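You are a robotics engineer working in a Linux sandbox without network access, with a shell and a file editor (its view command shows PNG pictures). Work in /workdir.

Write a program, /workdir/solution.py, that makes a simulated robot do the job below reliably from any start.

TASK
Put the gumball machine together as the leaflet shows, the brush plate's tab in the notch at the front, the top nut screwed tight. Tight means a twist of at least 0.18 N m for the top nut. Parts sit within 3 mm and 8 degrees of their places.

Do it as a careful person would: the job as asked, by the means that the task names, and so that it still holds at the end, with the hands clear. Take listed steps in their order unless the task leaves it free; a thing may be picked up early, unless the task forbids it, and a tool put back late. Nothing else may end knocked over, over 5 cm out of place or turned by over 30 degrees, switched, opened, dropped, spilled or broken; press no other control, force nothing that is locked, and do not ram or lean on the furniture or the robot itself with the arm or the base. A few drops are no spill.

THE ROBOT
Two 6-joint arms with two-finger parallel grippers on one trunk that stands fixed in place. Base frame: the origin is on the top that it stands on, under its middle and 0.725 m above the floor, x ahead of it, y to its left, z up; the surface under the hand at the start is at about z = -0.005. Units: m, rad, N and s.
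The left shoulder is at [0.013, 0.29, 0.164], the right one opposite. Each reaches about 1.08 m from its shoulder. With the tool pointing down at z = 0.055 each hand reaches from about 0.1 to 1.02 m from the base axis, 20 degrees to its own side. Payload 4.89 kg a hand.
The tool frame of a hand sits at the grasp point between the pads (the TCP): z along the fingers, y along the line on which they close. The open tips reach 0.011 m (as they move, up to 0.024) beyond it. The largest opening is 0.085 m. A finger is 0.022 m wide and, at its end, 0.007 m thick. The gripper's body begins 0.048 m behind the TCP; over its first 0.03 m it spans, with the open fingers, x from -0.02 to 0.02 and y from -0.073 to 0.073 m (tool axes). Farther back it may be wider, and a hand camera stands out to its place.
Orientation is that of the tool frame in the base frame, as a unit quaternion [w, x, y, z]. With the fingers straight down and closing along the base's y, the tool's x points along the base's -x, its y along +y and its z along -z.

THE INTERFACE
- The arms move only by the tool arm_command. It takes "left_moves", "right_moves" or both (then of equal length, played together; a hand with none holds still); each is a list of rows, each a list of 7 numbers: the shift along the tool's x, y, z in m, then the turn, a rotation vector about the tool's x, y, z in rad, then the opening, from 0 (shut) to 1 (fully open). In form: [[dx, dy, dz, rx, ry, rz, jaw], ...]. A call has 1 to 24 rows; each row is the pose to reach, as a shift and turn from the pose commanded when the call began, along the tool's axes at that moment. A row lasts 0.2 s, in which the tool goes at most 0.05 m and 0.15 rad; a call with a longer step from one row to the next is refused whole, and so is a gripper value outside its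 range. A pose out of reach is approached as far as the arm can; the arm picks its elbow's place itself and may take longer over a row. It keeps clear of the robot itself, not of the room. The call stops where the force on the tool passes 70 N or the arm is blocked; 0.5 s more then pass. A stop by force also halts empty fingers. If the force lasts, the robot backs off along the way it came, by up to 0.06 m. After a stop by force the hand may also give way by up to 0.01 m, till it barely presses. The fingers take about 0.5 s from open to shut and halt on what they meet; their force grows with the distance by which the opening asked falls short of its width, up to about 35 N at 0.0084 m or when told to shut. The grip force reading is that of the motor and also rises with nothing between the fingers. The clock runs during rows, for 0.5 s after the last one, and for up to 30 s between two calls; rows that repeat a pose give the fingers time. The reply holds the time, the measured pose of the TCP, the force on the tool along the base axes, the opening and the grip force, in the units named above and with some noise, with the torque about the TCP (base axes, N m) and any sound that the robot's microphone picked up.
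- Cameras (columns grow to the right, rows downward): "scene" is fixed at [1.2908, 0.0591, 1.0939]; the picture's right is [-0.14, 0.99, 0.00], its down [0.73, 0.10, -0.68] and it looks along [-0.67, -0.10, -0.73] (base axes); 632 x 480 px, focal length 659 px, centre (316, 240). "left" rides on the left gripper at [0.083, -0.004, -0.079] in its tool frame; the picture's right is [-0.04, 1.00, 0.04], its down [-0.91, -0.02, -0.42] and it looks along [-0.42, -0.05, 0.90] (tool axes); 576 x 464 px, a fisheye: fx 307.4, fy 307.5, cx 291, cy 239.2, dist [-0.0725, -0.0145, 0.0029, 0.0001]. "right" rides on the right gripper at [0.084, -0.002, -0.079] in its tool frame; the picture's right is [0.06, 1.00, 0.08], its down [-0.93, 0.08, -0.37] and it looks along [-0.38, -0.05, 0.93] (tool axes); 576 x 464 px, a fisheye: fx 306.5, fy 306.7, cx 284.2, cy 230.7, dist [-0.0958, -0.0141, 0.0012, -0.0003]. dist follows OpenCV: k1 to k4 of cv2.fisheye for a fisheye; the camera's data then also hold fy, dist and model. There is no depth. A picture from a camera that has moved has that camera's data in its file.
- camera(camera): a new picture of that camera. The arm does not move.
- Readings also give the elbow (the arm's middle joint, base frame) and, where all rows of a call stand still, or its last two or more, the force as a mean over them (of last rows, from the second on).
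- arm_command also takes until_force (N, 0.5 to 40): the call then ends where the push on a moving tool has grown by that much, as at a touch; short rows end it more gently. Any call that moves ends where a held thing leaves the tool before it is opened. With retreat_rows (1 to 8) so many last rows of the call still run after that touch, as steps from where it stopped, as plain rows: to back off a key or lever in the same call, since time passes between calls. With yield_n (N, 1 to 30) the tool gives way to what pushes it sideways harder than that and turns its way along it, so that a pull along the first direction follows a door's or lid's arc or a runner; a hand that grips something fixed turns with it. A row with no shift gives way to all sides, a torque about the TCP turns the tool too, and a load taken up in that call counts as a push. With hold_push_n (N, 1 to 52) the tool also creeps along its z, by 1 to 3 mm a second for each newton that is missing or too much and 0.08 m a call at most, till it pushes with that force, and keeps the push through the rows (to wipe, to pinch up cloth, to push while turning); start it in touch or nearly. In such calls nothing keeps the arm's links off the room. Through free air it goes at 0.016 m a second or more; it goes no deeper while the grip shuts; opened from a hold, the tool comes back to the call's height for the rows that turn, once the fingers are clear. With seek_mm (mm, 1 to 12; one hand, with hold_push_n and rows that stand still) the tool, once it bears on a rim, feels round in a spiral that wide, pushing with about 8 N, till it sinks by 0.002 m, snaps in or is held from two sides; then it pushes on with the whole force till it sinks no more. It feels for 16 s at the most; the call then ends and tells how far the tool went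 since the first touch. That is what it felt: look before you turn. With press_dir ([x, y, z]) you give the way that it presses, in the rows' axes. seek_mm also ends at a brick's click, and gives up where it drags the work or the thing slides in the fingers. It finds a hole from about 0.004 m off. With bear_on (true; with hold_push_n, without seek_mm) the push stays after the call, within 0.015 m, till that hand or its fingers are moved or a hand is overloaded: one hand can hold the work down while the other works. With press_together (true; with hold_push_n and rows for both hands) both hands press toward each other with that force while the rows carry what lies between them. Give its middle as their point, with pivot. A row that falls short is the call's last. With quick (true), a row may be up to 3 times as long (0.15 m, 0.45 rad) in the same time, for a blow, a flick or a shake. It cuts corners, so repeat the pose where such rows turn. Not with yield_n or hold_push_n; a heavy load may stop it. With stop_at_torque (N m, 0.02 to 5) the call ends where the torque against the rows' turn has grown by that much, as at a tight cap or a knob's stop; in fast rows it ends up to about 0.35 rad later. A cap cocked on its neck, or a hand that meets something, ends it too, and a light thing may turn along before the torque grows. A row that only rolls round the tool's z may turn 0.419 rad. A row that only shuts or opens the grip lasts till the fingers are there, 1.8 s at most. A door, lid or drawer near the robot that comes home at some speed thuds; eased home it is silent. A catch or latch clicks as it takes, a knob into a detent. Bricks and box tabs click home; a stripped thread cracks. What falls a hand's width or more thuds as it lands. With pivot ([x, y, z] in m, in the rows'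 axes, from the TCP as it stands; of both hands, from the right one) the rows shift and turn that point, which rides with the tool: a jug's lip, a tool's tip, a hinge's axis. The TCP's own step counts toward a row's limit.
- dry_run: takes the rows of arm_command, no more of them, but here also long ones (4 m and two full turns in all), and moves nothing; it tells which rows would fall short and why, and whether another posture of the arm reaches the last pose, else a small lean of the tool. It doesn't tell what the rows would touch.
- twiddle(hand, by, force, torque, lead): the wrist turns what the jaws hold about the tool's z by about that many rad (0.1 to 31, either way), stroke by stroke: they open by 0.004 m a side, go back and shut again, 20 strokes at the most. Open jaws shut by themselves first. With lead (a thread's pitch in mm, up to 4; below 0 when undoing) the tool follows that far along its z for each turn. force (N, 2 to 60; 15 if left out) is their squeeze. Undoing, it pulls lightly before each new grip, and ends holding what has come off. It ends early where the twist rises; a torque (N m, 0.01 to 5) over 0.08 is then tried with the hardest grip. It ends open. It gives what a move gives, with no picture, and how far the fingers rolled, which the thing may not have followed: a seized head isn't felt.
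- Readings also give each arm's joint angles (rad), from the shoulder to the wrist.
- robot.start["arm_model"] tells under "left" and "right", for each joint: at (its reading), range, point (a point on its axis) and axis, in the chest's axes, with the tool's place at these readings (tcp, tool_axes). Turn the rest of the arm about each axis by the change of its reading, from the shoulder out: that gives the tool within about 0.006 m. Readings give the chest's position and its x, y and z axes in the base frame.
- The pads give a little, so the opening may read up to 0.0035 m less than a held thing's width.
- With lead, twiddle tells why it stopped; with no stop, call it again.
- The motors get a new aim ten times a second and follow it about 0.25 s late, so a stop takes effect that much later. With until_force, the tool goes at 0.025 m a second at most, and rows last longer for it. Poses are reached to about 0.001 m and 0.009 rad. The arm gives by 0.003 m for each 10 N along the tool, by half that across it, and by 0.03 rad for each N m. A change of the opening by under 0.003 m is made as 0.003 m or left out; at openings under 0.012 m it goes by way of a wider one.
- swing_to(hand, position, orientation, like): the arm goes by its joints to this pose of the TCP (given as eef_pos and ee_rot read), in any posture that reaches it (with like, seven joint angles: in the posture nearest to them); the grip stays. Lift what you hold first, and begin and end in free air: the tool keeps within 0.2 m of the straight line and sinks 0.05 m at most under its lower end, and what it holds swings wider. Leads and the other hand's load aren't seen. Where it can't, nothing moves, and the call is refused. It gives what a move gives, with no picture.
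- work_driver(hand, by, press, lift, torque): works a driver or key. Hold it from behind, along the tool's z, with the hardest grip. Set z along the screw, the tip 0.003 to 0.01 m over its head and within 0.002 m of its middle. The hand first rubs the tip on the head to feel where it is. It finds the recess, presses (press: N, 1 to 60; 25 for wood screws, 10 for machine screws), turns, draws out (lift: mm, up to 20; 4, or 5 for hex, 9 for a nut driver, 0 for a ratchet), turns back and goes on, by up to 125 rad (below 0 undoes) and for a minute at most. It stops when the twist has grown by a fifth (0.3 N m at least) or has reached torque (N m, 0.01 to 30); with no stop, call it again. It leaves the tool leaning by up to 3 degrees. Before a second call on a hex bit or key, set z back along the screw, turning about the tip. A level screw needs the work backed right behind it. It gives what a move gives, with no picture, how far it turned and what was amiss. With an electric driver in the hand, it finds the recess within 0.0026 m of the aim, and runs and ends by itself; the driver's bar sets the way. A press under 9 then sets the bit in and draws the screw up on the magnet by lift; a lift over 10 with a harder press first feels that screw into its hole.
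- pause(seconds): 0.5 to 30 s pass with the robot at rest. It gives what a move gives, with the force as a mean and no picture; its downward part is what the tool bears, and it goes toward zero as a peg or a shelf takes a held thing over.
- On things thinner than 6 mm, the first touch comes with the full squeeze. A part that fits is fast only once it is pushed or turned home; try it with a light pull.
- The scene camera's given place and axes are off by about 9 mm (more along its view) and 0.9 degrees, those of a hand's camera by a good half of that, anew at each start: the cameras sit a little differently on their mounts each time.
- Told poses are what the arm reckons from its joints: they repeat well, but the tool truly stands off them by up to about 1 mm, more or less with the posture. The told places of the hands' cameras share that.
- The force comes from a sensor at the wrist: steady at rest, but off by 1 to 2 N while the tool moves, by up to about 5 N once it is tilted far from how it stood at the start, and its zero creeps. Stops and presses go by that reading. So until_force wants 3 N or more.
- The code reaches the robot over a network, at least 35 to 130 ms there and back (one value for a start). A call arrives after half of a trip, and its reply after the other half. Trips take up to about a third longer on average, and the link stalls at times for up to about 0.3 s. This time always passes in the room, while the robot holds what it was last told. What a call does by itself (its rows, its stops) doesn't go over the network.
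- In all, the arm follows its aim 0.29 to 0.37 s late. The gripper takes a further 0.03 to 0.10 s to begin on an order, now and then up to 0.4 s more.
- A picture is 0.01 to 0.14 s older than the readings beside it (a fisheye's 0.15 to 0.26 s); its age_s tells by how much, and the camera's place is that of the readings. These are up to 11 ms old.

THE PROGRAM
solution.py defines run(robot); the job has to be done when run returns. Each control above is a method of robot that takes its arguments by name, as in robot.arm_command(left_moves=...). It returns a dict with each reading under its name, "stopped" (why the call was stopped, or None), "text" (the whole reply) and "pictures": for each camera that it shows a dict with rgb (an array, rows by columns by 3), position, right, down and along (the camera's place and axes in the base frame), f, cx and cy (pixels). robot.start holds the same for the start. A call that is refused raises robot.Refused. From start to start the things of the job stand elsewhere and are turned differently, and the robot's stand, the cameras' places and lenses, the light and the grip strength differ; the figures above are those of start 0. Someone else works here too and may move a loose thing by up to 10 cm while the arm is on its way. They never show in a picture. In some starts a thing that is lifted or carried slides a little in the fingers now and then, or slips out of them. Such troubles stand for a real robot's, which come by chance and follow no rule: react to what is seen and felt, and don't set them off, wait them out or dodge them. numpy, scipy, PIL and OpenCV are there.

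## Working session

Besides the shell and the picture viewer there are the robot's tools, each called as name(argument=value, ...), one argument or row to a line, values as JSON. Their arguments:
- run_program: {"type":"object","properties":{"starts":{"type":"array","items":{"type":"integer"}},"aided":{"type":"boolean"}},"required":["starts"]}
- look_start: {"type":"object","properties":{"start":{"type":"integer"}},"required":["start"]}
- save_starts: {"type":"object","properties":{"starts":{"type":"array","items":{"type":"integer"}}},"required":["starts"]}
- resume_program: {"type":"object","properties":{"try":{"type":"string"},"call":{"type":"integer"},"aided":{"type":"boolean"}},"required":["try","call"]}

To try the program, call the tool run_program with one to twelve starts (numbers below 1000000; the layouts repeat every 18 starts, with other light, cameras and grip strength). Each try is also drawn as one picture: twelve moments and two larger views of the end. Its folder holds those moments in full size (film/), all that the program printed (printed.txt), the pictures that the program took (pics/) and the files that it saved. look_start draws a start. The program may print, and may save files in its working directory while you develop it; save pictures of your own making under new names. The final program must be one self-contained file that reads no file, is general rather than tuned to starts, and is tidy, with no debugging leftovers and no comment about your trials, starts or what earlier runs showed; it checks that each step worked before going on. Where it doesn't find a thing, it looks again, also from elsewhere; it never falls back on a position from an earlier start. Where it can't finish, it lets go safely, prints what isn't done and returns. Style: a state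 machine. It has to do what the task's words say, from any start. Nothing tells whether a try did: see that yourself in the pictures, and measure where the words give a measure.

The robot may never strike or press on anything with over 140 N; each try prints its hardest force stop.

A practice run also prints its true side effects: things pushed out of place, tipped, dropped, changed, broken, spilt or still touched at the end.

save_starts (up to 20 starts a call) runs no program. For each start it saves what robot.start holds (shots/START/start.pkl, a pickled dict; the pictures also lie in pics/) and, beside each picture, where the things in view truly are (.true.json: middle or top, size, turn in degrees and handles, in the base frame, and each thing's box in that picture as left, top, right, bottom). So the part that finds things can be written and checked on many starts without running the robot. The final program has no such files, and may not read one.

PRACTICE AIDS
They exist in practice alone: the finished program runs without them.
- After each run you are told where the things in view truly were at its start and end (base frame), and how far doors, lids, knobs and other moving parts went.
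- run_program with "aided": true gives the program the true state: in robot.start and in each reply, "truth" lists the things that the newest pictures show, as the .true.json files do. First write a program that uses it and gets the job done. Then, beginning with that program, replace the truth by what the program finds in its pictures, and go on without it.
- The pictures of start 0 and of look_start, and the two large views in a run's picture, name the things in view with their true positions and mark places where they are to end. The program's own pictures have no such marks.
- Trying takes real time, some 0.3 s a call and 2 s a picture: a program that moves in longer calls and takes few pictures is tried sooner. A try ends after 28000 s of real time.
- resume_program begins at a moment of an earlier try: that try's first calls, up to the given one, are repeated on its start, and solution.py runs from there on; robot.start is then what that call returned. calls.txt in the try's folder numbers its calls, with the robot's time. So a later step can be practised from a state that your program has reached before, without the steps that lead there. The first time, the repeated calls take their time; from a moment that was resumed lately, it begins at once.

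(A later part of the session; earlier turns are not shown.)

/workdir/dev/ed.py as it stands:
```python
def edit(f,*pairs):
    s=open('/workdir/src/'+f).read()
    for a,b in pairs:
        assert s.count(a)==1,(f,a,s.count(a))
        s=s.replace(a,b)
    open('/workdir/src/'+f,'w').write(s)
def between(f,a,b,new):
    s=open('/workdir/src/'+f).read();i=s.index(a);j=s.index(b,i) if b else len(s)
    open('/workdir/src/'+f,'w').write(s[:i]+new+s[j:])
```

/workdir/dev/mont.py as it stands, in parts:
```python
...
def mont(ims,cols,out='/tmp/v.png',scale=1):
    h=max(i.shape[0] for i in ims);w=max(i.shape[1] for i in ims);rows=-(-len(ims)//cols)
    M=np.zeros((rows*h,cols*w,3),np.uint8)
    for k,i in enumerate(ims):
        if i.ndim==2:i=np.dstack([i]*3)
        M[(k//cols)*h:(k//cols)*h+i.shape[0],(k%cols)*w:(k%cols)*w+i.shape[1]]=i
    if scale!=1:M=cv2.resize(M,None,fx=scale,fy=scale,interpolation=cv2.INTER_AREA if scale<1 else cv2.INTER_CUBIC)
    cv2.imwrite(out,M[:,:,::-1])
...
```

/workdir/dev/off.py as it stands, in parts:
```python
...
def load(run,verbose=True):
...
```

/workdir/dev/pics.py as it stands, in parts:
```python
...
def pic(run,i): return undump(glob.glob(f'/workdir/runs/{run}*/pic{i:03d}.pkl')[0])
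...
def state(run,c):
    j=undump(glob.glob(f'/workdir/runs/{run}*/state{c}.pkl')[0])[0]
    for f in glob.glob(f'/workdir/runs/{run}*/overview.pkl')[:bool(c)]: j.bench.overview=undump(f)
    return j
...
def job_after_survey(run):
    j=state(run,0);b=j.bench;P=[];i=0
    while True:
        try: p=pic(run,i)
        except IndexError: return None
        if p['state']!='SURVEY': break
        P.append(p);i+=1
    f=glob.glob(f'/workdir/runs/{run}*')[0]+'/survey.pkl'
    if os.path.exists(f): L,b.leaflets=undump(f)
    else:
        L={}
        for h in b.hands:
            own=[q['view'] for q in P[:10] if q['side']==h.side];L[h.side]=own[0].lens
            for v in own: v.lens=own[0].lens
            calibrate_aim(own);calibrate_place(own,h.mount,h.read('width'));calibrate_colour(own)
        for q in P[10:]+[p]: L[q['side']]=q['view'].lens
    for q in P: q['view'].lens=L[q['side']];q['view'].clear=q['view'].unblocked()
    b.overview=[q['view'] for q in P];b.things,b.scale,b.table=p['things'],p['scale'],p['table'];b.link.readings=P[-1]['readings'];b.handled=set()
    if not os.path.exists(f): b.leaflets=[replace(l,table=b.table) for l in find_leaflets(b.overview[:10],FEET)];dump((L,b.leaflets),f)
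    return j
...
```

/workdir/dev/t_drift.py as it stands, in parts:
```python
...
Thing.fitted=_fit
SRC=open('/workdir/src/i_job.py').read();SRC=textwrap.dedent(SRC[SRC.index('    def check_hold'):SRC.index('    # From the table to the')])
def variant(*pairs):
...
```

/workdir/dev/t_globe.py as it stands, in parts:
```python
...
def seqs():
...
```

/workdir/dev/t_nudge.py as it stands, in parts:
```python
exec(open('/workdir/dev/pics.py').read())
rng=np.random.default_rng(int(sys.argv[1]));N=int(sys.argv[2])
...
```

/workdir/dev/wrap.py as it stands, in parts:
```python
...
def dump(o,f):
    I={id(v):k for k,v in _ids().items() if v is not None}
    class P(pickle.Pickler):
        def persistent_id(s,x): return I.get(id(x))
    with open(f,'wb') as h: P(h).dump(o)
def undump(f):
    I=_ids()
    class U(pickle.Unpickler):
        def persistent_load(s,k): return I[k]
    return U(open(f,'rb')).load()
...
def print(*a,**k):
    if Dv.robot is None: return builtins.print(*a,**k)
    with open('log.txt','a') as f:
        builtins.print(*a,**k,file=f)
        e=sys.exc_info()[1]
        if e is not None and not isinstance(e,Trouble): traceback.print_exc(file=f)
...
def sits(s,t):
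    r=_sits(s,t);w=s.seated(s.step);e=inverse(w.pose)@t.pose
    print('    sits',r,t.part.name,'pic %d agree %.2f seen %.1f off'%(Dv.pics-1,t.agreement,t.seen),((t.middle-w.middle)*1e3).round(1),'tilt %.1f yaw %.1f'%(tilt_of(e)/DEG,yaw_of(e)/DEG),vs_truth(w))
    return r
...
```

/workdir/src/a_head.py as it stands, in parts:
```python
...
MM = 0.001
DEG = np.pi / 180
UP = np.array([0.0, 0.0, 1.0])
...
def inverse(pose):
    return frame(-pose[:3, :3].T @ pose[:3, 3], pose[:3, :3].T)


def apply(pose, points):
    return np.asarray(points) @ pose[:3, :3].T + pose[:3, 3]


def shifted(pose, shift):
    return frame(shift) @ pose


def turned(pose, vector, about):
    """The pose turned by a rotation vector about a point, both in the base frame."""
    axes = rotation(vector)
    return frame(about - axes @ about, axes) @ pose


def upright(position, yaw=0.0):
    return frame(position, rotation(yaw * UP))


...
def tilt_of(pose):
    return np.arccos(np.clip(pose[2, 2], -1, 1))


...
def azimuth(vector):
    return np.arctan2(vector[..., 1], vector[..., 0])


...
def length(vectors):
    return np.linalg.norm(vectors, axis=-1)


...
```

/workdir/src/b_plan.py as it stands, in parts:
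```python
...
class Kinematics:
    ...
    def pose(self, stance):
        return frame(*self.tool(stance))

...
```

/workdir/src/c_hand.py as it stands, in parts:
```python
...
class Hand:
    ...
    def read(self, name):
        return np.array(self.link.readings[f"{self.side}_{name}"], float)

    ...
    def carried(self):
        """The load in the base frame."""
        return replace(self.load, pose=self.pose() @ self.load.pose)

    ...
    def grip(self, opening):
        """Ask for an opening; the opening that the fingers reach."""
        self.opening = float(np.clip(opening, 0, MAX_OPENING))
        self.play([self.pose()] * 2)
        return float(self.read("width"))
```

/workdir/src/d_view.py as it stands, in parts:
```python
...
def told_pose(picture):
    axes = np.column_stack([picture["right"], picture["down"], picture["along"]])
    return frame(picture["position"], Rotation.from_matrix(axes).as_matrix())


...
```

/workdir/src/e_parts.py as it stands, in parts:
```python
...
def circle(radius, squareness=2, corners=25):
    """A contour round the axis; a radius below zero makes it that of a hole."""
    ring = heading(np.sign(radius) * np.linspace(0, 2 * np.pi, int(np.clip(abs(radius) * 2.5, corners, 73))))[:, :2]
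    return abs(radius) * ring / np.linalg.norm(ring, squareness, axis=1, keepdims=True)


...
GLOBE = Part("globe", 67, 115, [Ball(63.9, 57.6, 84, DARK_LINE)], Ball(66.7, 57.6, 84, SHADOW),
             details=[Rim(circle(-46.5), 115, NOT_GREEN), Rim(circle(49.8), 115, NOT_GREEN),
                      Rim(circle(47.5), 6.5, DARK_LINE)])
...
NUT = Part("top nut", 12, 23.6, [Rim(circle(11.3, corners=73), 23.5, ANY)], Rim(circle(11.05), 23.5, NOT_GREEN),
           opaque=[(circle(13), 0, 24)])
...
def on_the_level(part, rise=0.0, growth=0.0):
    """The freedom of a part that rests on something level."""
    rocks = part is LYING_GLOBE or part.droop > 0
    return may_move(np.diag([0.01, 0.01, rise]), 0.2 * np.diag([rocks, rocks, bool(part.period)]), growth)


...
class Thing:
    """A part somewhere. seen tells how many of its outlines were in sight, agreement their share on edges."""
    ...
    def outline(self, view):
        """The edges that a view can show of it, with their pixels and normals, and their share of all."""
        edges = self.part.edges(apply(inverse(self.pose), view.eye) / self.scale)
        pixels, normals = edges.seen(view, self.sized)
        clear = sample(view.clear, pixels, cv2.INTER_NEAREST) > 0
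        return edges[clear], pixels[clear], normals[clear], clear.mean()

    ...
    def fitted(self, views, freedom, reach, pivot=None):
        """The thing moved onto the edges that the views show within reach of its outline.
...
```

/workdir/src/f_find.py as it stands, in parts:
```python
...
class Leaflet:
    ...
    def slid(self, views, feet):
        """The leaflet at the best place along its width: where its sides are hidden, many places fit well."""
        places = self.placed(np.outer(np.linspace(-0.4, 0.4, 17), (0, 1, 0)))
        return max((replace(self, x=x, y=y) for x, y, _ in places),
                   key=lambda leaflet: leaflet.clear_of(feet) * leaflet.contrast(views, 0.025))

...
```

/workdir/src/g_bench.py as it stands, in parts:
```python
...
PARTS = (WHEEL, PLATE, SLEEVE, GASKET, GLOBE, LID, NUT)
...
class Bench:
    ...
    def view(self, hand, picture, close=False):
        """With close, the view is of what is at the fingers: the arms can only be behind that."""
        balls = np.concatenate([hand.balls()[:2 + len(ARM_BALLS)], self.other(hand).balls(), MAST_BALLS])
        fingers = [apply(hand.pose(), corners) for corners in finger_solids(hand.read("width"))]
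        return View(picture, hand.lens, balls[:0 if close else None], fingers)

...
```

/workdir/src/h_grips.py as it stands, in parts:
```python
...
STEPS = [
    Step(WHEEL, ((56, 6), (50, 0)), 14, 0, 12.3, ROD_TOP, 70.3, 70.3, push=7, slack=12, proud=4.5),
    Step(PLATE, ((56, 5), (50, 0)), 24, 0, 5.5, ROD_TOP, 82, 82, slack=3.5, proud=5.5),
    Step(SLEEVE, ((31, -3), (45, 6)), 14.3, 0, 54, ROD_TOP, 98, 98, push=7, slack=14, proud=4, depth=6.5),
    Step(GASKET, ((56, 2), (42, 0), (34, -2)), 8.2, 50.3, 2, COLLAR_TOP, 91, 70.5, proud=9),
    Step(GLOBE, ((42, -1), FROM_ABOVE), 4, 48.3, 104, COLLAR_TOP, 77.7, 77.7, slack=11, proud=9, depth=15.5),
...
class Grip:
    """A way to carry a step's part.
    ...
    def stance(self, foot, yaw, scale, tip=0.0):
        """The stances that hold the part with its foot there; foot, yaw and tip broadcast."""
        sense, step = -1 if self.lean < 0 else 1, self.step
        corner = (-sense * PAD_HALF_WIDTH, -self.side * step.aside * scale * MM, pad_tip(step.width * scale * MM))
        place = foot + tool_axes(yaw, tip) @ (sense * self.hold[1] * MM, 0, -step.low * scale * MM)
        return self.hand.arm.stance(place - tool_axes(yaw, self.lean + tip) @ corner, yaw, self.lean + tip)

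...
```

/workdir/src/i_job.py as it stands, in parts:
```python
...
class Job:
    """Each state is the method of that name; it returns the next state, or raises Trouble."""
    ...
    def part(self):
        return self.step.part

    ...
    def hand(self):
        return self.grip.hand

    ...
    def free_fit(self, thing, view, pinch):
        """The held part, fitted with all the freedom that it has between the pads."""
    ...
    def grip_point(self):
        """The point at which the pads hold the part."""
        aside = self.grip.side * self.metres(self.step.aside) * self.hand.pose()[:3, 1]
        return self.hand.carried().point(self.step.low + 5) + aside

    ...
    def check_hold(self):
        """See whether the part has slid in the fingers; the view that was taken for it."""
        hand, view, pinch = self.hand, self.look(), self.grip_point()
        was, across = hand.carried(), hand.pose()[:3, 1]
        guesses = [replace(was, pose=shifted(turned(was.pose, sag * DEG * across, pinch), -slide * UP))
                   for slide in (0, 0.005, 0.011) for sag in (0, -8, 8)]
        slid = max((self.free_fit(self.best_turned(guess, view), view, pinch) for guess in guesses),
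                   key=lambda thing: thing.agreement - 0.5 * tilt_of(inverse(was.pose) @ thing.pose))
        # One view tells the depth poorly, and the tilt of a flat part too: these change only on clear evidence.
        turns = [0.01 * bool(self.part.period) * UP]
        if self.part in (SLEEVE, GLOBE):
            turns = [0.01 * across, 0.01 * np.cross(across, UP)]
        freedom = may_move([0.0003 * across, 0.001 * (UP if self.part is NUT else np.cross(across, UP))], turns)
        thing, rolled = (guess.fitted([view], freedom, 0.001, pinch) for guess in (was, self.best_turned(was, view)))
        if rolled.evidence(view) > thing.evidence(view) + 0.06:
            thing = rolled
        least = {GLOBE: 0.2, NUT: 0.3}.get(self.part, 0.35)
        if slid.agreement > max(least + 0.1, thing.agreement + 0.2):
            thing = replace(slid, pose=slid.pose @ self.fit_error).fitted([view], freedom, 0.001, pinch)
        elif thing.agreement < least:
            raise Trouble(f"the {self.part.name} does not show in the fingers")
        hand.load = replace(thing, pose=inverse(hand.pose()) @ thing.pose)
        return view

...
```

```bash
cd /workdir && cat > dev/t_gh0.py <<'EOF'
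exec(open('/workdir/dev/pics.py').read())
import re,json
Thing.fitted=_fit
out=[]
for d in sorted(glob.glob('/workdir/runs/*/log.txt')):
    run=d.split('/')[-2]
    if run<'064': continue
    L=open(d).read().split('\n');seq=None;n=0;seqs=[]
    states=sorted(int(re.findall(r'state(\d+)',f)[0]) for f in glob.glob('/workdir/runs/%s/state*.pkl'%run))
    for l in L:
        m=re.match(r'\[call (\d+) .*\] (\d) (\w+)',l)
        if m:
            n=int(m[2]);st=m[3]
            if st=='GRASP':
                seq=dict(run=run,pics=[],state=int(m[1]),ref=None) if n==4 else None
                if seq: seqs.append(seq)
        if not seq: continue
        m=re.match(r'    fit globe pic (\d+)',l)
        m=re.match(r'    (hold|SLID) pic (\d+).*true-est \[(.*)\] tall (\S+)',l)
        if m: seq['pics'].append((int(m[2]),st,np.array(m[3].split(),float)*MM,float(m[4])))
    for s in seqs:
        if not s['pics']: continue
        try:
            j=state(run,s['state']);t=j.bench.things[GLOBE]
            if t.part.tip: continue
            P=[];ref=pic(run,s['pics'][0][0]-1)
            for i,st,e,tall in s['pics']:
                p=pic(run,i);c=min(c for c in states if c>=p['call'])
                try: q=pic(run,i+1)
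                except IndexError: q=None
                if q and q['call']<=c: load=q['held']
                else:
                    k=state(run,c);load=k.hand.load
                if load is None: continue
                P.append(dict(i=i,st=st,view=p['view'],readings=p['readings'],centre=replace(load,pose=p['tool']@load.pose).middle+e,tall=tall))
            f='/tmp/gh_%s_%d.pkl'%(run,s['state'])
            dump(dict(run=run,job=j,ref=ref,pics=P),f);out.append(f)
        except Exception as e: print(run,'skip',repr(e)[:80])
print(len(out))
# start 780, from the pictures of the unaided try
j=state('101_start780',39);b=j.bench;h=b.hands[1];b.built=list(PARTS[:4]);P=[]
for i in (306,311,314,317,320,324):
    f='/workdir/runs/096_start780/pics/%03d_right'%i;d=json.load(open(f+'.json'));d['rgb']=cv2.imread(f+'.png')[...,::-1]
    T=told_pose(d)@inverse(h.mount);r=dict(b.link.readings);r['right_eef_pos']=T[:3,3];r['right_ee_rot']=np.roll(Rotation.from_matrix(T[:3,:3]).as_quat(),1);r['right_width']=.085 if i==306 else .0029
    b.link.readings=r;P.append(dict(i=i,st='X',view=b.view(h,d,True),readings=r,centre=None,tall=21,tool=T))
b.things[GLOBE]=Thing(GLOBE,upright((.7,.1,b.table)),b.scale);T=P[1]['tool'];side=-1
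j.grip=Grip(h,STEPS[4],(42,-1),side,azimuth(T[:3,1])-np.pi/2)
s0=j.grip.stance(np.zeros(3),j.grip.pick_yaw,b.scale);
for side in (1,-1):
    j.grip.side=side;foot=T[:3,3]-h.arm.pose(j.grip.stance(np.zeros(3),j.grip.pick_yaw,b.scale))[:3,3]
    t=Thing(GLOBE,upright((*foot[:2],b.table)),b.scale).fitted([P[0]['view']],on_the_level(GLOBE),.007);print(side,t.agreement,foot,t.position)
    if t.agreement>.45: break
b.things[GLOBE]=t
for p in P[3:]: p['centre']=apply(p['tool']@inverse(P[-1]['tool']),(0.611,-0.178,0.155))
P[2]['centre']=apply(P[2]['tool']@inverse(T),t.middle);P[2]['tall']=5
dump(dict(run='096_start780',job=j,ref=P[1],pics=P[2:]),'/tmp/gh_096_start780_0.pkl')
EOF
python dev/t_gh0.py 2>&1 | tail -20; du -sh /tmp/gh_* | tail -2
```

```text
92
1 0.6740667623552835 [ 0.7354  0.2082 -0.007 ] [ 0.7352  0.2082 -0.007 ]
17M	/tmp/gh_089_start769_255.pkl
16M	/tmp/gh_096_start780_0.pkl
```

```bash
cd /workdir && cat > dev/t_gh.py <<'EOF'
import sys;A=sys.argv[1:];sys.argv=['x']
exec(open('/workdir/dev/pics.py').read())
Thing.fitted=_fit;Job.check_hold=_ch
def setup(s):
    j=s['job'];b=j.bench;b.link.readings=s['ref']['readings'];t=b.things.pop(GLOBE);h=j.hand
    h.load=replace(t,pose=inverse(h.pose())@t.pose);v=s['ref']['view']
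    t=j.free_fit(t,v,j.grip_point());h.load=replace(t,pose=inverse(h.pose())@t.pose)
    j.fit_error=inverse(j.free_fit(t,v,j.grip_point()).pose)@t.pose
    return j
def errs(j,t,p):
    y=j.hand.pose()[:3,1]*j.grip.side;return np.array([np.cross(y,UP),y,UP])@(p['centre']-t.middle)*1e3
if A:
  E=[]
  for f in sorted(glob.glob('/tmp/gh_*.pkl'))[int(A[0])::2]:
    s=undump(f);j=setup(s);out=[];worst=0
    for p in s['pics']:
        j.bench.link.readings=p['readings'];j.look=lambda:p['view']
        try: j.check_hold();ok=''
        except Trouble: ok='!!'
        t=j.hand.carried();e=errs(j,t,p)
        if p['st'] in('LOWER','X'): worst=max(worst,length(e[:2]),abs(e[2])/2.5);E.append(e)
        out.append('%s%s%d a%.0f(%.0f,%.0f,%.0f)t%.0f/%.0f'%(ok,p['st'][0],p['i'],t.agreement*100,*e,tilt_of(t.pose)/DEG,p['tall']/2.9))
    if worst>2.5 or '!!' in ''.join(out): print(s['run'][:3]+s['run'][-4:],*out,flush=True)
  E=np.array(E);print(len(E),'mean',E.mean(0).round(2),'rms',np.sqrt((E**2).mean(0)).round(2))
EOF
(python dev/t_gh.py 0 > /tmp/g0.txt 2>&1 & python dev/t_gh.py 1 > /tmp/g1.txt 2>&1; wait); cat /tmp/g0.txt /tmp/g1.txt | cut -c1-260
```

```text
074t620 G77 a72(-4,-0,1)t1/1 A78 a53(-2,-1,1)t2/2 A79 a56(-2,-1,0)t1/1 L80 a43(-3,-1,1)t1/0
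078t620 G71 a74(-3,-1,0)t2/1 A72 a47(-2,-1,0)t1/2 A73 a47(-2,-1,-1)t1/1 L74 a39(-2,-2,-1)t1/1
082t710 G71 a63(1,-0,1)t1/-0 A72 a33(2,1,-2)t1/1 A73 a31(2,2,-1)t1/3 L74 a23(2,2,-2)t1/2
084t728 G71 a66(1,-2,0)t1/1 A72 a51(0,-1,1)t1/1 A73 a47(0,-1,0)t0/-0 L74 a32(2,-2,1)t1/0
089t766 G115 a60(1,-0,0)t1/1 A116 a46(-2,-0,-4)t1/1 A117 a48(-2,-1,-4)t0/0 L118 a35(-3,-1,-4)t0/1
096t780 X314 a81(-1,0,-2)t1/2 X317 a62(-1,6,-5)t2/7 X320 a43(1,5,4)t2/7 X324 a43(-1,5,3)t1/7
48 mean [0.11 0.14 0.01] rms [1.14 1.64 1.84]
066t511 G81 a66(2,-1,0)t1/2 A82 a45(2,-1,-4)t2/2 A83 a43(2,-2,-3)t0/0 L84 a31(3,-3,-3)t1/0
076t620 G106 a68(-3,-2,-0)t1/2 A107 a55(-2,-1,0)t2/2 A108 a53(-2,-1,1)t1/1 L109 a42(-3,-0,0)t0/1
44 mean [ 0.29 -0.33 -0.2 ] rms [1.12 1.04 1.73]
```

```bash
cd /workdir && rm -f /tmp/v.png; cat > dev/t_gh2.py <<'EOF'
exec(open('/workdir/dev/t_gh.py').read())
s=undump('/tmp/gh_096_start780_0.pkl');j=setup(s);l0=j.hand.load;ims=[]
for p in s['pics']:
    j.bench.link.readings=p['readings'];j.look=lambda:p['view'];j.check_hold();t=j.hand.carried();v=p['view']
    if p['i'] in(320,324):
        keep=j.hand.load;j.hand.load=l0;was=j.hand.carried();pinch=j.grip_point();y=j.hand.pose()[:3,1]*j.grip.side;R=[]
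        for roll in (0,3,6,9):
          for slide in (0,.004,.008):
            for sag in (-6,0,6):
                g=replace(was,pose=shifted(turned(was.pose,sag*DEG*y+roll*DEG*np.cross(y,UP),pinch),-slide*UP));f=j.free_fit(g,v,pinch);R.append((f.agreement,roll,slide,sag,f))
        R.sort(key=lambda r:-r[0])
        for r in R[:8]: print(p['i'],'%.2f'%r[0],r[1:4],errs(j,r[4],p).round(1),'tilt %.1f'%(tilt_of(r[4].pose)/DEG))
        j.hand.load=keep
        for th in (t,R[0][4]):
            im=cv2.resize(v.rgb,None,fx=3,fy=3,interpolation=cv2.INTER_CUBIC);im=np.uint8(np.clip((im-120.)*1.6+120,0,255))
            for q in th.outline(v)[1]: cv2.circle(im,tuple(np.int32(q*3+1)),1,(255,0,255),-1)
            ims.append(im[690:1300,330:1060])
mont(ims,2,scale=1)
EOF
python dev/t_gh2.py
```

```text
320 0.62 (6, 0.004, 0) [-1.2  0.3  0.5] tilt 5.9
320 0.61 (9, 0.008, 0) [-1.2  0.3  0.5] tilt 6.0
320 0.60 (6, 0.008, 0) [-1.3  0.2  0.3] tilt 5.8
320 0.48 (9, 0.008, -6) [-2.1 -0.4 -0.2] tilt 6.7
320 0.46 (9, 0, 0) [-1.3 -1.1 -8.2] tilt 7.4
320 0.46 (9, 0.008, 6) [ 1.4 -1.7 -1.3] tilt 9.2
320 0.45 (9, 0.004, 0) [-3.2 -0.1 -5. ] tilt 6.6
320 0.44 (9, 0.004, -6) [-3.3 -1.3 -1. ] tilt 8.1
324 0.57 (3, 0.008, 0) [-1.2  0.6  0.6] tilt 5.8
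324 0.57 (9, 0.008, 0) [-1.1  0.2  0.6] tilt 6.6
324 0.56 (6, 0.008, 0) [-1.2  0.1  0.3] tilt 6.4
324 0.55 (9, 0.008, 6) [-1.   0.2  0.8] tilt 6.6
324 0.54 (9, 0.008, -6) [-1.3 -0.   0.3] tilt 7.1
324 0.53 (6, 0.008, -6) [-1.4 -0.   0.3] tilt 6.8
324 0.46 (9, 0.004, 6) [-0.  -2.4 -2.4] tilt 9.0
324 0.45 (6, 0.008, 6) [2.1 1.  0.5] tilt 6.5
```

View /tmp/v.png

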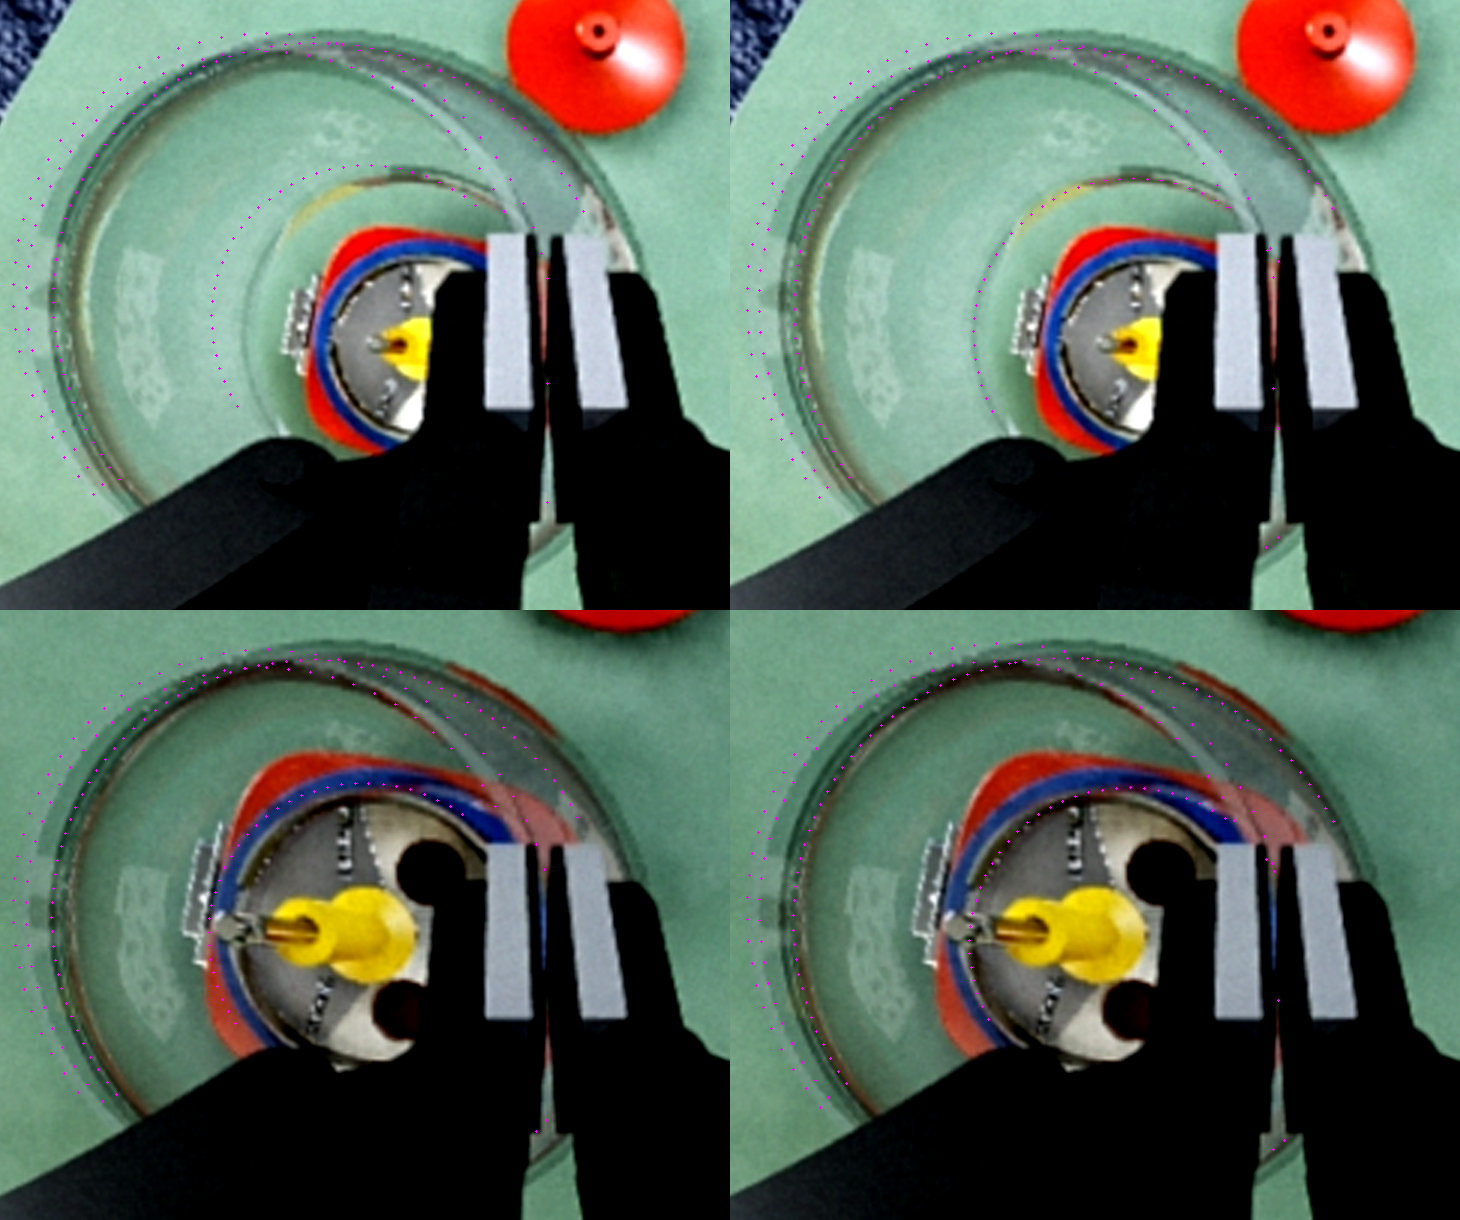

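```bash
cd /workdir && python - <<'EOF'
exec(open('/workdir/dev/ed.py').read())
edit('i_job.py',("""        guesses = [replace(was, pose=shifted(turned(was.pose, sag * DEG * across, pinch), -slide * UP))
                   for slide in (0, 0.005, 0.011) for sag in (0, -8, 8)]
""","""        tilts = [*np.outer((0, -8, 8), across), *np.outer((-4, 4) * (self.part is GLOBE), np.cross(across, UP))]
        guesses = [replace(was, pose=shifted(turned(was.pose, tilt * DEG, pinch), -slide * UP))
                   for slide in (0, 0.005, 0.011) for tilt in tilts]
"""),
("""        least = {GLOBE: 0.2, NUT: 0.3}.get(self.part, 0.35)
        if slid.agreement > max(least + 0.1, thing.agreement + 0.2):""","""        least, lead = {GLOBE: (0.2, GLEAD), NUT: (0.3, 0.2)}.get(self.part, (0.35, 0.2))
        if slid.agreement > max(least + 0.1, thing.agreement + lead):"""))
EOF
cat > dev/t_gh3.py <<'EOF'
import sys;B=sys.argv[1:];sys.argv=['x']
exec(open('/workdir/dev/t_gh.py').read())
GLEAD=float(B[0]);rng=np.random.default_rng(0);E={0:[],1:[]}
for f in sorted(glob.glob('/tmp/gh_*.pkl')):
    s=undump(f);j=setup(s);p=s['pics'][0]
    j.bench.link.readings=p['readings'];j.look=lambda:p['view']
    try: j.check_hold()
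    except Trouble: continue
    l0=j.hand.load;T=j.hand.pose();y=T[:3,1]*j.grip.side;pert=rng.uniform(2,9),rng.uniform(0,7),rng.normal()*3
    l1=replace(l0,pose=inverse(T)@shifted(turned(T@l0.pose,-pert[1]*DEG*np.cross(y,UP)+pert[2]*DEG*y,j.grip_point()),pert[0]*MM*UP))
    for mode,l in enumerate((l0,l1)):
        j.hand.load=l;out=[]
        for p in s['pics'][1:4]:
            j.bench.link.readings=p['readings'];j.look=lambda:p['view']
            try: j.check_hold();ok=''
            except Trouble: ok='!!'
            t=j.hand.carried();e=errs(j,t,p)
            out.append('%s%s%d a%.0f(%.0f,%.0f,%.0f)t%.0f/%.0f'%(ok,p['st'][0],p['i'],t.agreement*100,*e,tilt_of(t.pose)/DEG,p['tall']/2.9))
        if len(out)==3:
            E[mode].append(e)
            if max(length(e[:2]),abs(e[2])/2.5)>3: print(s['run'][:3]+s['run'][-4:],np.round(pert) if mode else '',*out,flush=True)
for m,e in E.items(): e=np.array(e);print(m,len(e),'mean',e.mean(0).round(2),'rms',np.sqrt((e**2).mean(0)).round(2))
EOF
(python dev/t_gh3.py 0.2 > /tmp/g0.txt 2>&1 & python dev/t_gh3.py 0.07 > /tmp/g1.txt 2>&1; wait); cat /tmp/g0.txt /tmp/g1.txt | cut -c1-260
```

```text
066t501 [5. 6. 2.] A89 a38(2,3,-1)t5/2 A90 a32(3,4,-2)t4/0 L91 a32(3,3,-1)t4/1
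066t511  A82 a45(2,-1,-4)t2/2 A83 a43(2,-2,-3)t0/0 L84 a31(3,-3,-3)t1/0
074t620  A78 a53(-2,-1,1)t2/2 A79 a56(-2,-1,0)t1/1 L80 a43(-3,-1,1)t1/0
074t620 [3. 7. 2.] A78 a53(-2,-1,1)t2/2 A79 a57(-2,-1,1)t1/1 L80 a44(-3,-1,2)t1/0
076t621 [7. 7. 2.] A72 a43(-1,1,0)t2/0 A73 a43(-1,1,1)t2/0 L74 a24(-3,3,-0)t3/0
076t638 [7. 6. 5.] !!A72 a56(6,5,-13)t10/2 !!A73 a56(5,5,-12)t10/2 L74 a38(2,6,4)t7/1
078t620  A72 a47(-2,-1,0)t1/2 A73 a47(-2,-1,-1)t1/1 L74 a39(-2,-2,-1)t1/1
078t620 [ 2.  6. -1.] A72 a49(-2,-1,1)t2/2 A73 a51(-2,-0,-0)t1/1 L74 a40(-3,-2,-0)t1/1
080t696  A89 a57(-1,-1,-1)t3/4 A90 a52(-1,-1,-1)t2/3 L91 a36(-3,-1,-4)t2/0
080t703  A78 a60(1,-4,-4)t6/3 A79 a51(1,-4,-4)t2/-0 L80 a49(2,-4,-3)t3/0
080t703 [3. 2. 1.] A78 a61(1,-4,-4)t6/3 A79 a51(1,-4,-4)t2/-0 L80 a51(2,-4,-3)t3/0
082t710  A72 a33(2,1,-2)t1/1 A73 a31(2,2,-1)t1/3 L74 a23(2,2,-2)t1/2
082t710 [3. 5. 0.] A72 a21(3,4,-7)t4/1 A73 a22(3,4,-6)t2/3 !!L74 a22(3,4,-7)t2/2
082t717 [3. 6. 3.] A99 a34(2,4,2)t4/3 A100 a36(2,4,3)t4/2 L101 a29(3,4,2)t6/1
084t728  A72 a51(0,-1,1)t1/1 A73 a47(0,-1,0)t0/-0 L74 a32(2,-2,1)t1/0
084t728 [ 7.  7. -0.] A72 a41(-1,4,3)t7/1 A73 a41(-1,4,2)t6/-0 L74 a31(2,4,2)t6/0
084t735 [ 7.  6. -6.] A77 a39(1,6,2)t9/3 A78 a36(1,6,3)t7/-0 L79 a55(1,-1,18)t1/0
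088t746 [4. 5. 3.] A72 a40(3,4,2)t4/2 A73 a37(2,4,2)t5/0 L74 a35(3,4,2)t6/0
088t753 [ 5.  7. -4.] A77 a37(-3,6,3)t9/2 A78 a37(-3,6,3)t7/0 L79 a50(-3,-2,18)t4/1
089t764 [ 8.  6. -2.] A72 a44(2,4,3)t5/1 A73 a42(3,5,3)t6/1 L74 a38(4,4,2)t6/1
089t766  A116 a46(-2,-0,-4)t1/1 A117 a48(-2,-1,-4)t0/0 L118 a35(-3,-1,-4)t0/1
089t766 [5. 0. 2.] A116 a46(-2,-1,-4)t1/1 A117 a47(-2,-2,-5)t0/0 L118 a35(-3,-2,-5)t1/1
089t769 [ 5.  7. -3.] A79 a44(-3,4,2)t5/1 A80 a49(-3,4,2)t6/0 L81 a47(-3,3,2)t7/0
096t780 [ 6.  5. -2.] X317 a36(-1,8,-8)t5/7 X320 a42(-3,5,4)t4/7 X324 a47(-2,5,4)t5/7
0 87 mean [ 0.26 -0.32 -0.32] rms [1.19 1.05 1.57]
1 87 mean [0.18 0.09 0.18] rms [1.51 1.73 3.41]
064t403 [ 6.  5. -2.] A64 a75(1,-1,0)t3/3 A67 a67(1,-1,0)t0/-0 L68 a53(1,-3,15)t4/-0
064t411  A74 a55(-0,0,0)t2/1 A77 a53(0,-0,1)t1/1 L78 a49(3,-3,19)t4/1
064t411 [9. 5. 1.] A74 a56(-0,0,0)t2/1 A77 a53(0,-0,1)t1/1 L78 a48(3,-3,19)t4/1
066t501  A89 a46(-1,-1,-6)t0/2 A90 a38(0,-0,-7)t1/0 L91 a44(0,-3,9)t4/1
066t501 [5. 6. 2.] A89 a38(2,3,-1)t5/2 A90 a42(1,1,-1)t1/0 L91 a40(4,1,9)t3/1
066t511  A82 a55(2,0,-1)t2/2 A83 a54(2,-1,-1)t0/0 L84 a44(1,-1,17)t1/0
066t511 [ 6.  2. -1.] A82 a56(2,0,-1)t2/2 A83 a54(2,-1,-1)t0/0 L84 a45(1,-1,17)t1/0
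074t620  A78 a53(-2,-1,1)t2/2 A79 a56(-2,-1,0)t1/1 L80 a43(-3,-1,1)t1/0
074t620 [3. 7. 2.] A78 a53(-2,-1,1)t2/2 A79 a57(-2,-1,1)t1/1 L80 a44(-3,-1,2)t1/0
076t621 [7. 7. 2.] A72 a43(-1,1,0)t2/0 A73 a43(-1,1,1)t2/0 L74 a42(-1,0,20)t2/0
076t638  A72 a46(2,-0,0)t2/2 A73 a46(1,0,1)t2/2 L74 a51(2,-4,15)t3/1
076t638 [7. 6. 5.] A72 a39(3,6,3)t9/2 A73 a38(3,6,4)t9/2 L74 a35(4,6,4)t8/1
078t620  A72 a47(-2,-1,0)t1/2 A73 a47(-2,-1,-1)t1/1 L74 a39(-2,-2,-1)t1/1
078t620 [ 2.  6. -1.] A72 a49(-2,-1,1)t2/2 A73 a51(-2,-0,-0)t1/1 L74 a49(-3,-5,-2)t4/1
078t638  A94 a41(1,-0,3)t2/3 A95 a43(1,-0,2)t1/1 L96 a51(2,-4,15)t3/1
078t638 [9. 1. 3.] A94 a42(1,-0,2)t2/3 A95 a42(1,-0,1)t1/1 L96 a48(2,-4,15)t3/1
078t656  A72 a51(0,1,1)t2/2 A73 a53(-0,0,1)t1/1 L74 a51(-1,-3,15)t3/1
078t656 [ 8.  6. -4.] A72 a45(-1,-0,-0)t2/2 A73 a53(-0,1,1)t1/1 L74 a53(1,-0,17)t1/1
080t692  A72 a55(1,-0,1)t0/1 A73 a53(1,0,1)t0/1 L74 a49(-0,-3,18)t4/0
080t692 [4. 6. 3.] A72 a57(1,-0,1)t1/1 A73 a55(1,1,1)t0/1 L74 a49(-0,-3,18)t4/0
080t698 [2. 5. 1.] A98 a36(-3,9,6)t7/1 A99 a34(-4,9,6)t7/0 L100 a38(1,9,5)t9/1
080t699 [9. 0. 4.] A77 a56(-0,1,1)t5/5 A78 a55(1,1,2)t5/6 L79 a47(-1,-3,19)t2/6
080t703  A78 a60(1,-4,-4)t6/3 A79 a51(1,-4,-4)t2/-0 L80 a49(2,-4,-3)t3/0
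080t703 [3. 2. 1.] A78 a61(1,-4,-4)t6/3 A79 a51(1,-4,-4)t2/-0 L80 a51(2,-4,-3)t3/0
082t710  A72 a44(0,-0,0)t2/1 A73 a43(1,0,1)t2/3 L74 a41(1,-3,16)t6/2
082t710 [3. 5. 0.] A72 a39(-1,5,3)t5/1 A73 a33(-1,6,4)t4/3 L74 a37(1,6,3)t4/2
082t711  A72 a55(0,0,1)t1/0 A73 a54(1,-0,0)t0/0 L74 a48(3,-3,-1)t8/0
082t711 [ 7.  7. -0.] A72 a55(-0,-0,1)t1/0 A73 a53(1,-0,-0)t0/0 L74 a48(3,-3,-1)t8/0
082t714  A72 a67(0,1,1)t3/2 A73 a57(0,0,2)t0/0 L74 a55(-1,-3,0)t4/-0
082t716 [4. 7. 3.] A88 a39(-2,2,5)t2/-0 A89 a42(-2,2,5)t2/0 L90 a48(3,-3,19)t4/1
082t717 [3. 6. 3.] A99 a34(2,4,2)t4/3 A100 a36(2,4,3)t4/2 L101 a46(-3,-2,17)t3/1
084t728  A72 a51(0,-1,1)t1/1 A73 a47(0,-1,0)t0/-0 L74 a50(1,-4,16)t3/0
084t728 [ 7.  7. -0.] A72 a41(-1,4,3)t7/1 A73 a41(-1,4,2)t6/-0 L74 a49(1,-3,17)t2/0
084t735  A77 a52(1,-0,0)t3/3 A78 a53(1,-0,0)t0/-0 L79 a55(2,-2,18)t3/0
084t735 [ 7.  6. -6.] A77 a39(1,6,2)t9/3 A78 a48(-0,0,3)t1/-0 L79 a57(2,-2,18)t3/0
086t703  A72 a60(1,-0,0)t4/4 A73 a58(1,1,0)t1/0 L74 a54(2,-3,-2)t4/1
086t728  A72 a46(-0,-1,0)t2/2 A73 a50(0,-1,0)t0/0 L74 a49(2,-4,18)t4/0
086t728 [ 6.  4. -6.] A72 a40(-4,1,0)t8/2 A73 a42(-3,1,-0)t6/0 L74 a50(1,-3,2)t4/0
086t739 [4. 1. 2.] A72 a50(-0,0,1)t1/1 A73 a51(1,-0,1)t0/0 L74 a48(1,-3,-1)t4/0
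088t746 [4. 5. 3.] A72 a40(3,4,2)t4/2 A73 a37(2,4,2)t5/0 L74 a41(3,-2,20)t4/0
088t749  A112 a50(-1,1,4)t2/1 A113 a48(-1,1,4)t0/1 L114 a48(1,-4,17)t6/2
088t753  A77 a45(0,0,0)t2/2 A78 a46(0,-0,-1)t0/0 L79 a47(-0,-4,18)t3/1
088t753 [ 5.  7. -4.] A77 a37(-3,6,3)t9/2 A78 a37(-3,6,3)t7/0 L79 a50(-3,-2,18)t4/1
089t764  A72 a56(1,-1,0)t1/1 A73 a60(1,-1,0)t1/1 L74 a49(1,-5,15)t4/1
089t764 [ 8.  6. -2.] A72 a44(2,4,3)t5/1 A73 a42(3,5,3)t6/1 L74 a48(3,-4,16)t4/1
089t766  A116 a46(-2,-0,-4)t1/1 A117 a48(-2,-1,-4)t0/0 L118 a35(-3,-1,-4)t0/1
089t768 [8. 7. 3.] A72 a49(1,-1,-5)t2/1 A73 a46(-1,-2,-6)t2/0 L74 a53(-0,-4,-0)t4/-0
089t769 [ 5.  7. -3.] A79 a44(-3,4,2)t5/1 A80 a49(-3,4,2)t6/0 L81 a47(-3,3,2)t7/0
096t780 [ 6.  5. -2.] X317 a36(-1,8,-8)t5/7 X320 a42(-3,5,4)t4/7 X324 a47(-2,5,4)t5/7
0 87 mean [ 0.25 -1.    2.62] rms [1.19 1.78 6.64]
1 87 mean [ 0.31 -0.57  3.4 ] rms [1.53 2.24 7.59]
```

```bash
cd /workdir && grep -n "GLEAD" -r src | head; diff -r src bak/src_096; grep -n "def check_hold" -A75 src/i_job.py
```

```text
src/i_job.py:171:        least, lead = {GLOBE: (0.2, GLEAD), NUT: (0.3, 0.2)}.get(self.part, (0.35, 0.2))
diff -r src/i_job.py bak/src_096/i_job.py
158,160c158,159
<         tilts = [*np.outer((0, -8, 8), across), *np.outer((-4, 4) * (self.part is GLOBE), np.cross(across, UP))]
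<         guesses = [replace(was, pose=shifted(turned(was.pose, tilt * DEG, pinch), -slide * UP))
<                    for slide in (0, 0.005, 0.011) for tilt in tilts]
---
>         guesses = [replace(was, pose=shifted(turned(was.pose, sag * DEG * across, pinch), -slide * UP))
>                    for slide in (0, 0.005, 0.011) for sag in (0, -8, 8)]
171,172c170,171
<         least, lead = {GLOBE: (0.2, GLEAD), NUT: (0.3, 0.2)}.get(self.part, (0.35, 0.2))
<         if slid.agreement > max(least + 0.1, thing.agreement + lead):
---
>         least = {GLOBE: 0.2, NUT: 0.3}.get(self.part, 0.35)
>         if slid.agreement > max(least + 0.1, thing.agreement + 0.2):
154:    def check_hold(self):
155-        """See whether the part has slid in the fingers; the view that was taken for it."""
156-        hand, view, pinch = self.hand, self.look(), self.grip_point()
157-        was, across = hand.carried(), hand.pose()[:3, 1]
158-        tilts = [*np.outer((0, -8, 8), across), *np.outer((-4, 4) * (self.part is GLOBE), np.cross(across, UP))]
159-        guesses = [replace(was, pose=shifted(turned(was.pose, tilt * DEG, pinch), -slide * UP))
160-                   for slide in (0, 0.005, 0.011) for tilt in tilts]
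161-        slid = max((self.free_fit(self.best_turned(guess, view), view, pinch) for guess in guesses),
162-                   key=lambda thing: thing.agreement - 0.5 * tilt_of(inverse(was.pose) @ thing.pose))
163-        # One view tells the depth poorly, and the tilt of a flat part too: these change only on clear evidence.
164-        turns = [0.01 * bool(self.part.period) * UP]
165-        if self.part in (SLEEVE, GLOBE):
166-            turns = [0.01 * across, 0.01 * np.cross(across, UP)]
167-        freedom = may_move([0.0003 * across, 0.001 * (UP if self.part is NUT else np.cross(across, UP))], turns)
168-        thing, rolled = (guess.fitted([view], freedom, 0.001, pinch) for guess in (was, self.best_turned(was, view)))
169-        if rolled.evidence(view) > thing.evidence(view) + 0.06:
170-            thing = rolled
171-        least, lead = {GLOBE: (0.2, GLEAD), NUT: (0.3, 0.2)}.get(self.part, (0.35, 0.2))
172-        if slid.agreement > max(least + 0.1, thing.agreement + lead):
173-            thing = replace(slid, pose=slid.pose @ self.fit_error).fitted([view], freedom, 0.001, pinch)
174-        elif thing.agreement < least:
175-            raise Trouble(f"the {self.part.name} does not show in the fingers")
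176-        hand.load = replace(thing, pose=inverse(hand.pose()) @ thing.pose)
177-        return view
178-
179-    # From the table to the machine
180-
181-    def survey(self):
182-        self.bench.survey()
183-        return State.CHOOSE
184-
185-    def choose(self):
186-        self.attempts += 1
187-        if self.attempts > MOST_ATTEMPTS:
188-            return State.FINISH
189-        self.bench.handled.add(self.part)
190-        if self.bench.things[self.part].part in PINCHES:
191-            return State.PINCH
192-        plan = plan_righting if self.bench.things[self.part].part.tip else plan_carry
193-        self.grip, self.spot = plan(self.bench, self.step, self.failed)
194-        self.felt_seat = False
195-        return State.SIGHT if self.spot is None else State.APPROACH
196-
197-    def approach(self):
198-        bench, hand, part = self.bench, self.hand, self.part
199-        goal = self.base.point(OVER_ROD) if self.spot is None else self.spot[:3, 3]
200-        bench.make_way(hand, [self.over_part(HOVER), self.over_part(0),
201-                              self.grip.stance(goal, self.grip.place_yaw, bench.scale)])
202-        hand.opening, self.sightings = MAX_OPENING, []
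203-        if bench.on_machine(bench.things[part].position):
204-            bench.travel(hand, self.over_part((self.base.point(OVER_ROD) - bench.things[part].position)[2]))
205-            return State.GRASP
206-        for height in (HOVER, 0.035):
207-            bench.travel(hand, self.over_part(height), [part])
208-            view, was = self.look(), bench.things[part]
209-            thing = was.fitted([view], on_the_level(was.part), 0.007)
210-            vague = was.part in (LYING_GLOBE, LYING_NUT, LEANING_NUT)   # one view can't better what two have told
211-            if thing.agreement < (0.3 if vague else 0.45) or length(thing.middle - was.middle) > 0.008:
212-                print(f"the {part.name} is not where it was")
213-                bench.track_down(part, [view], np.append(was.middle[:2], bench.table))
214-                return State.CHOOSE
215-            if vague:
216-                break
217-            bench.things[part] = thing
218-            self.sightings.append(view)
219-            if bench.space(hand, [part]).clearance(self.over_part(0.035)) < 0.003:
220-                break
221-        return State.GRASP
222-
223-    def take(self, stance, skew):
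224-        """Bring the fingers round the part and shut them; held askew, it may be wider by skew."""
225-        hand, part, width = self.hand, self.part, self.metres(self.grip.step.width)
226-        hand.grip(width + skew + self.grip.step.spare * MM)
227-        goal = hand.arm.pose(stance)
228-        hand.move(shifted(goal, 0.025 * self.grip.way_out))
229-        if hand.feel(goal[:3, 3] - hand.pose()[:3, 3], TOUCH):
```

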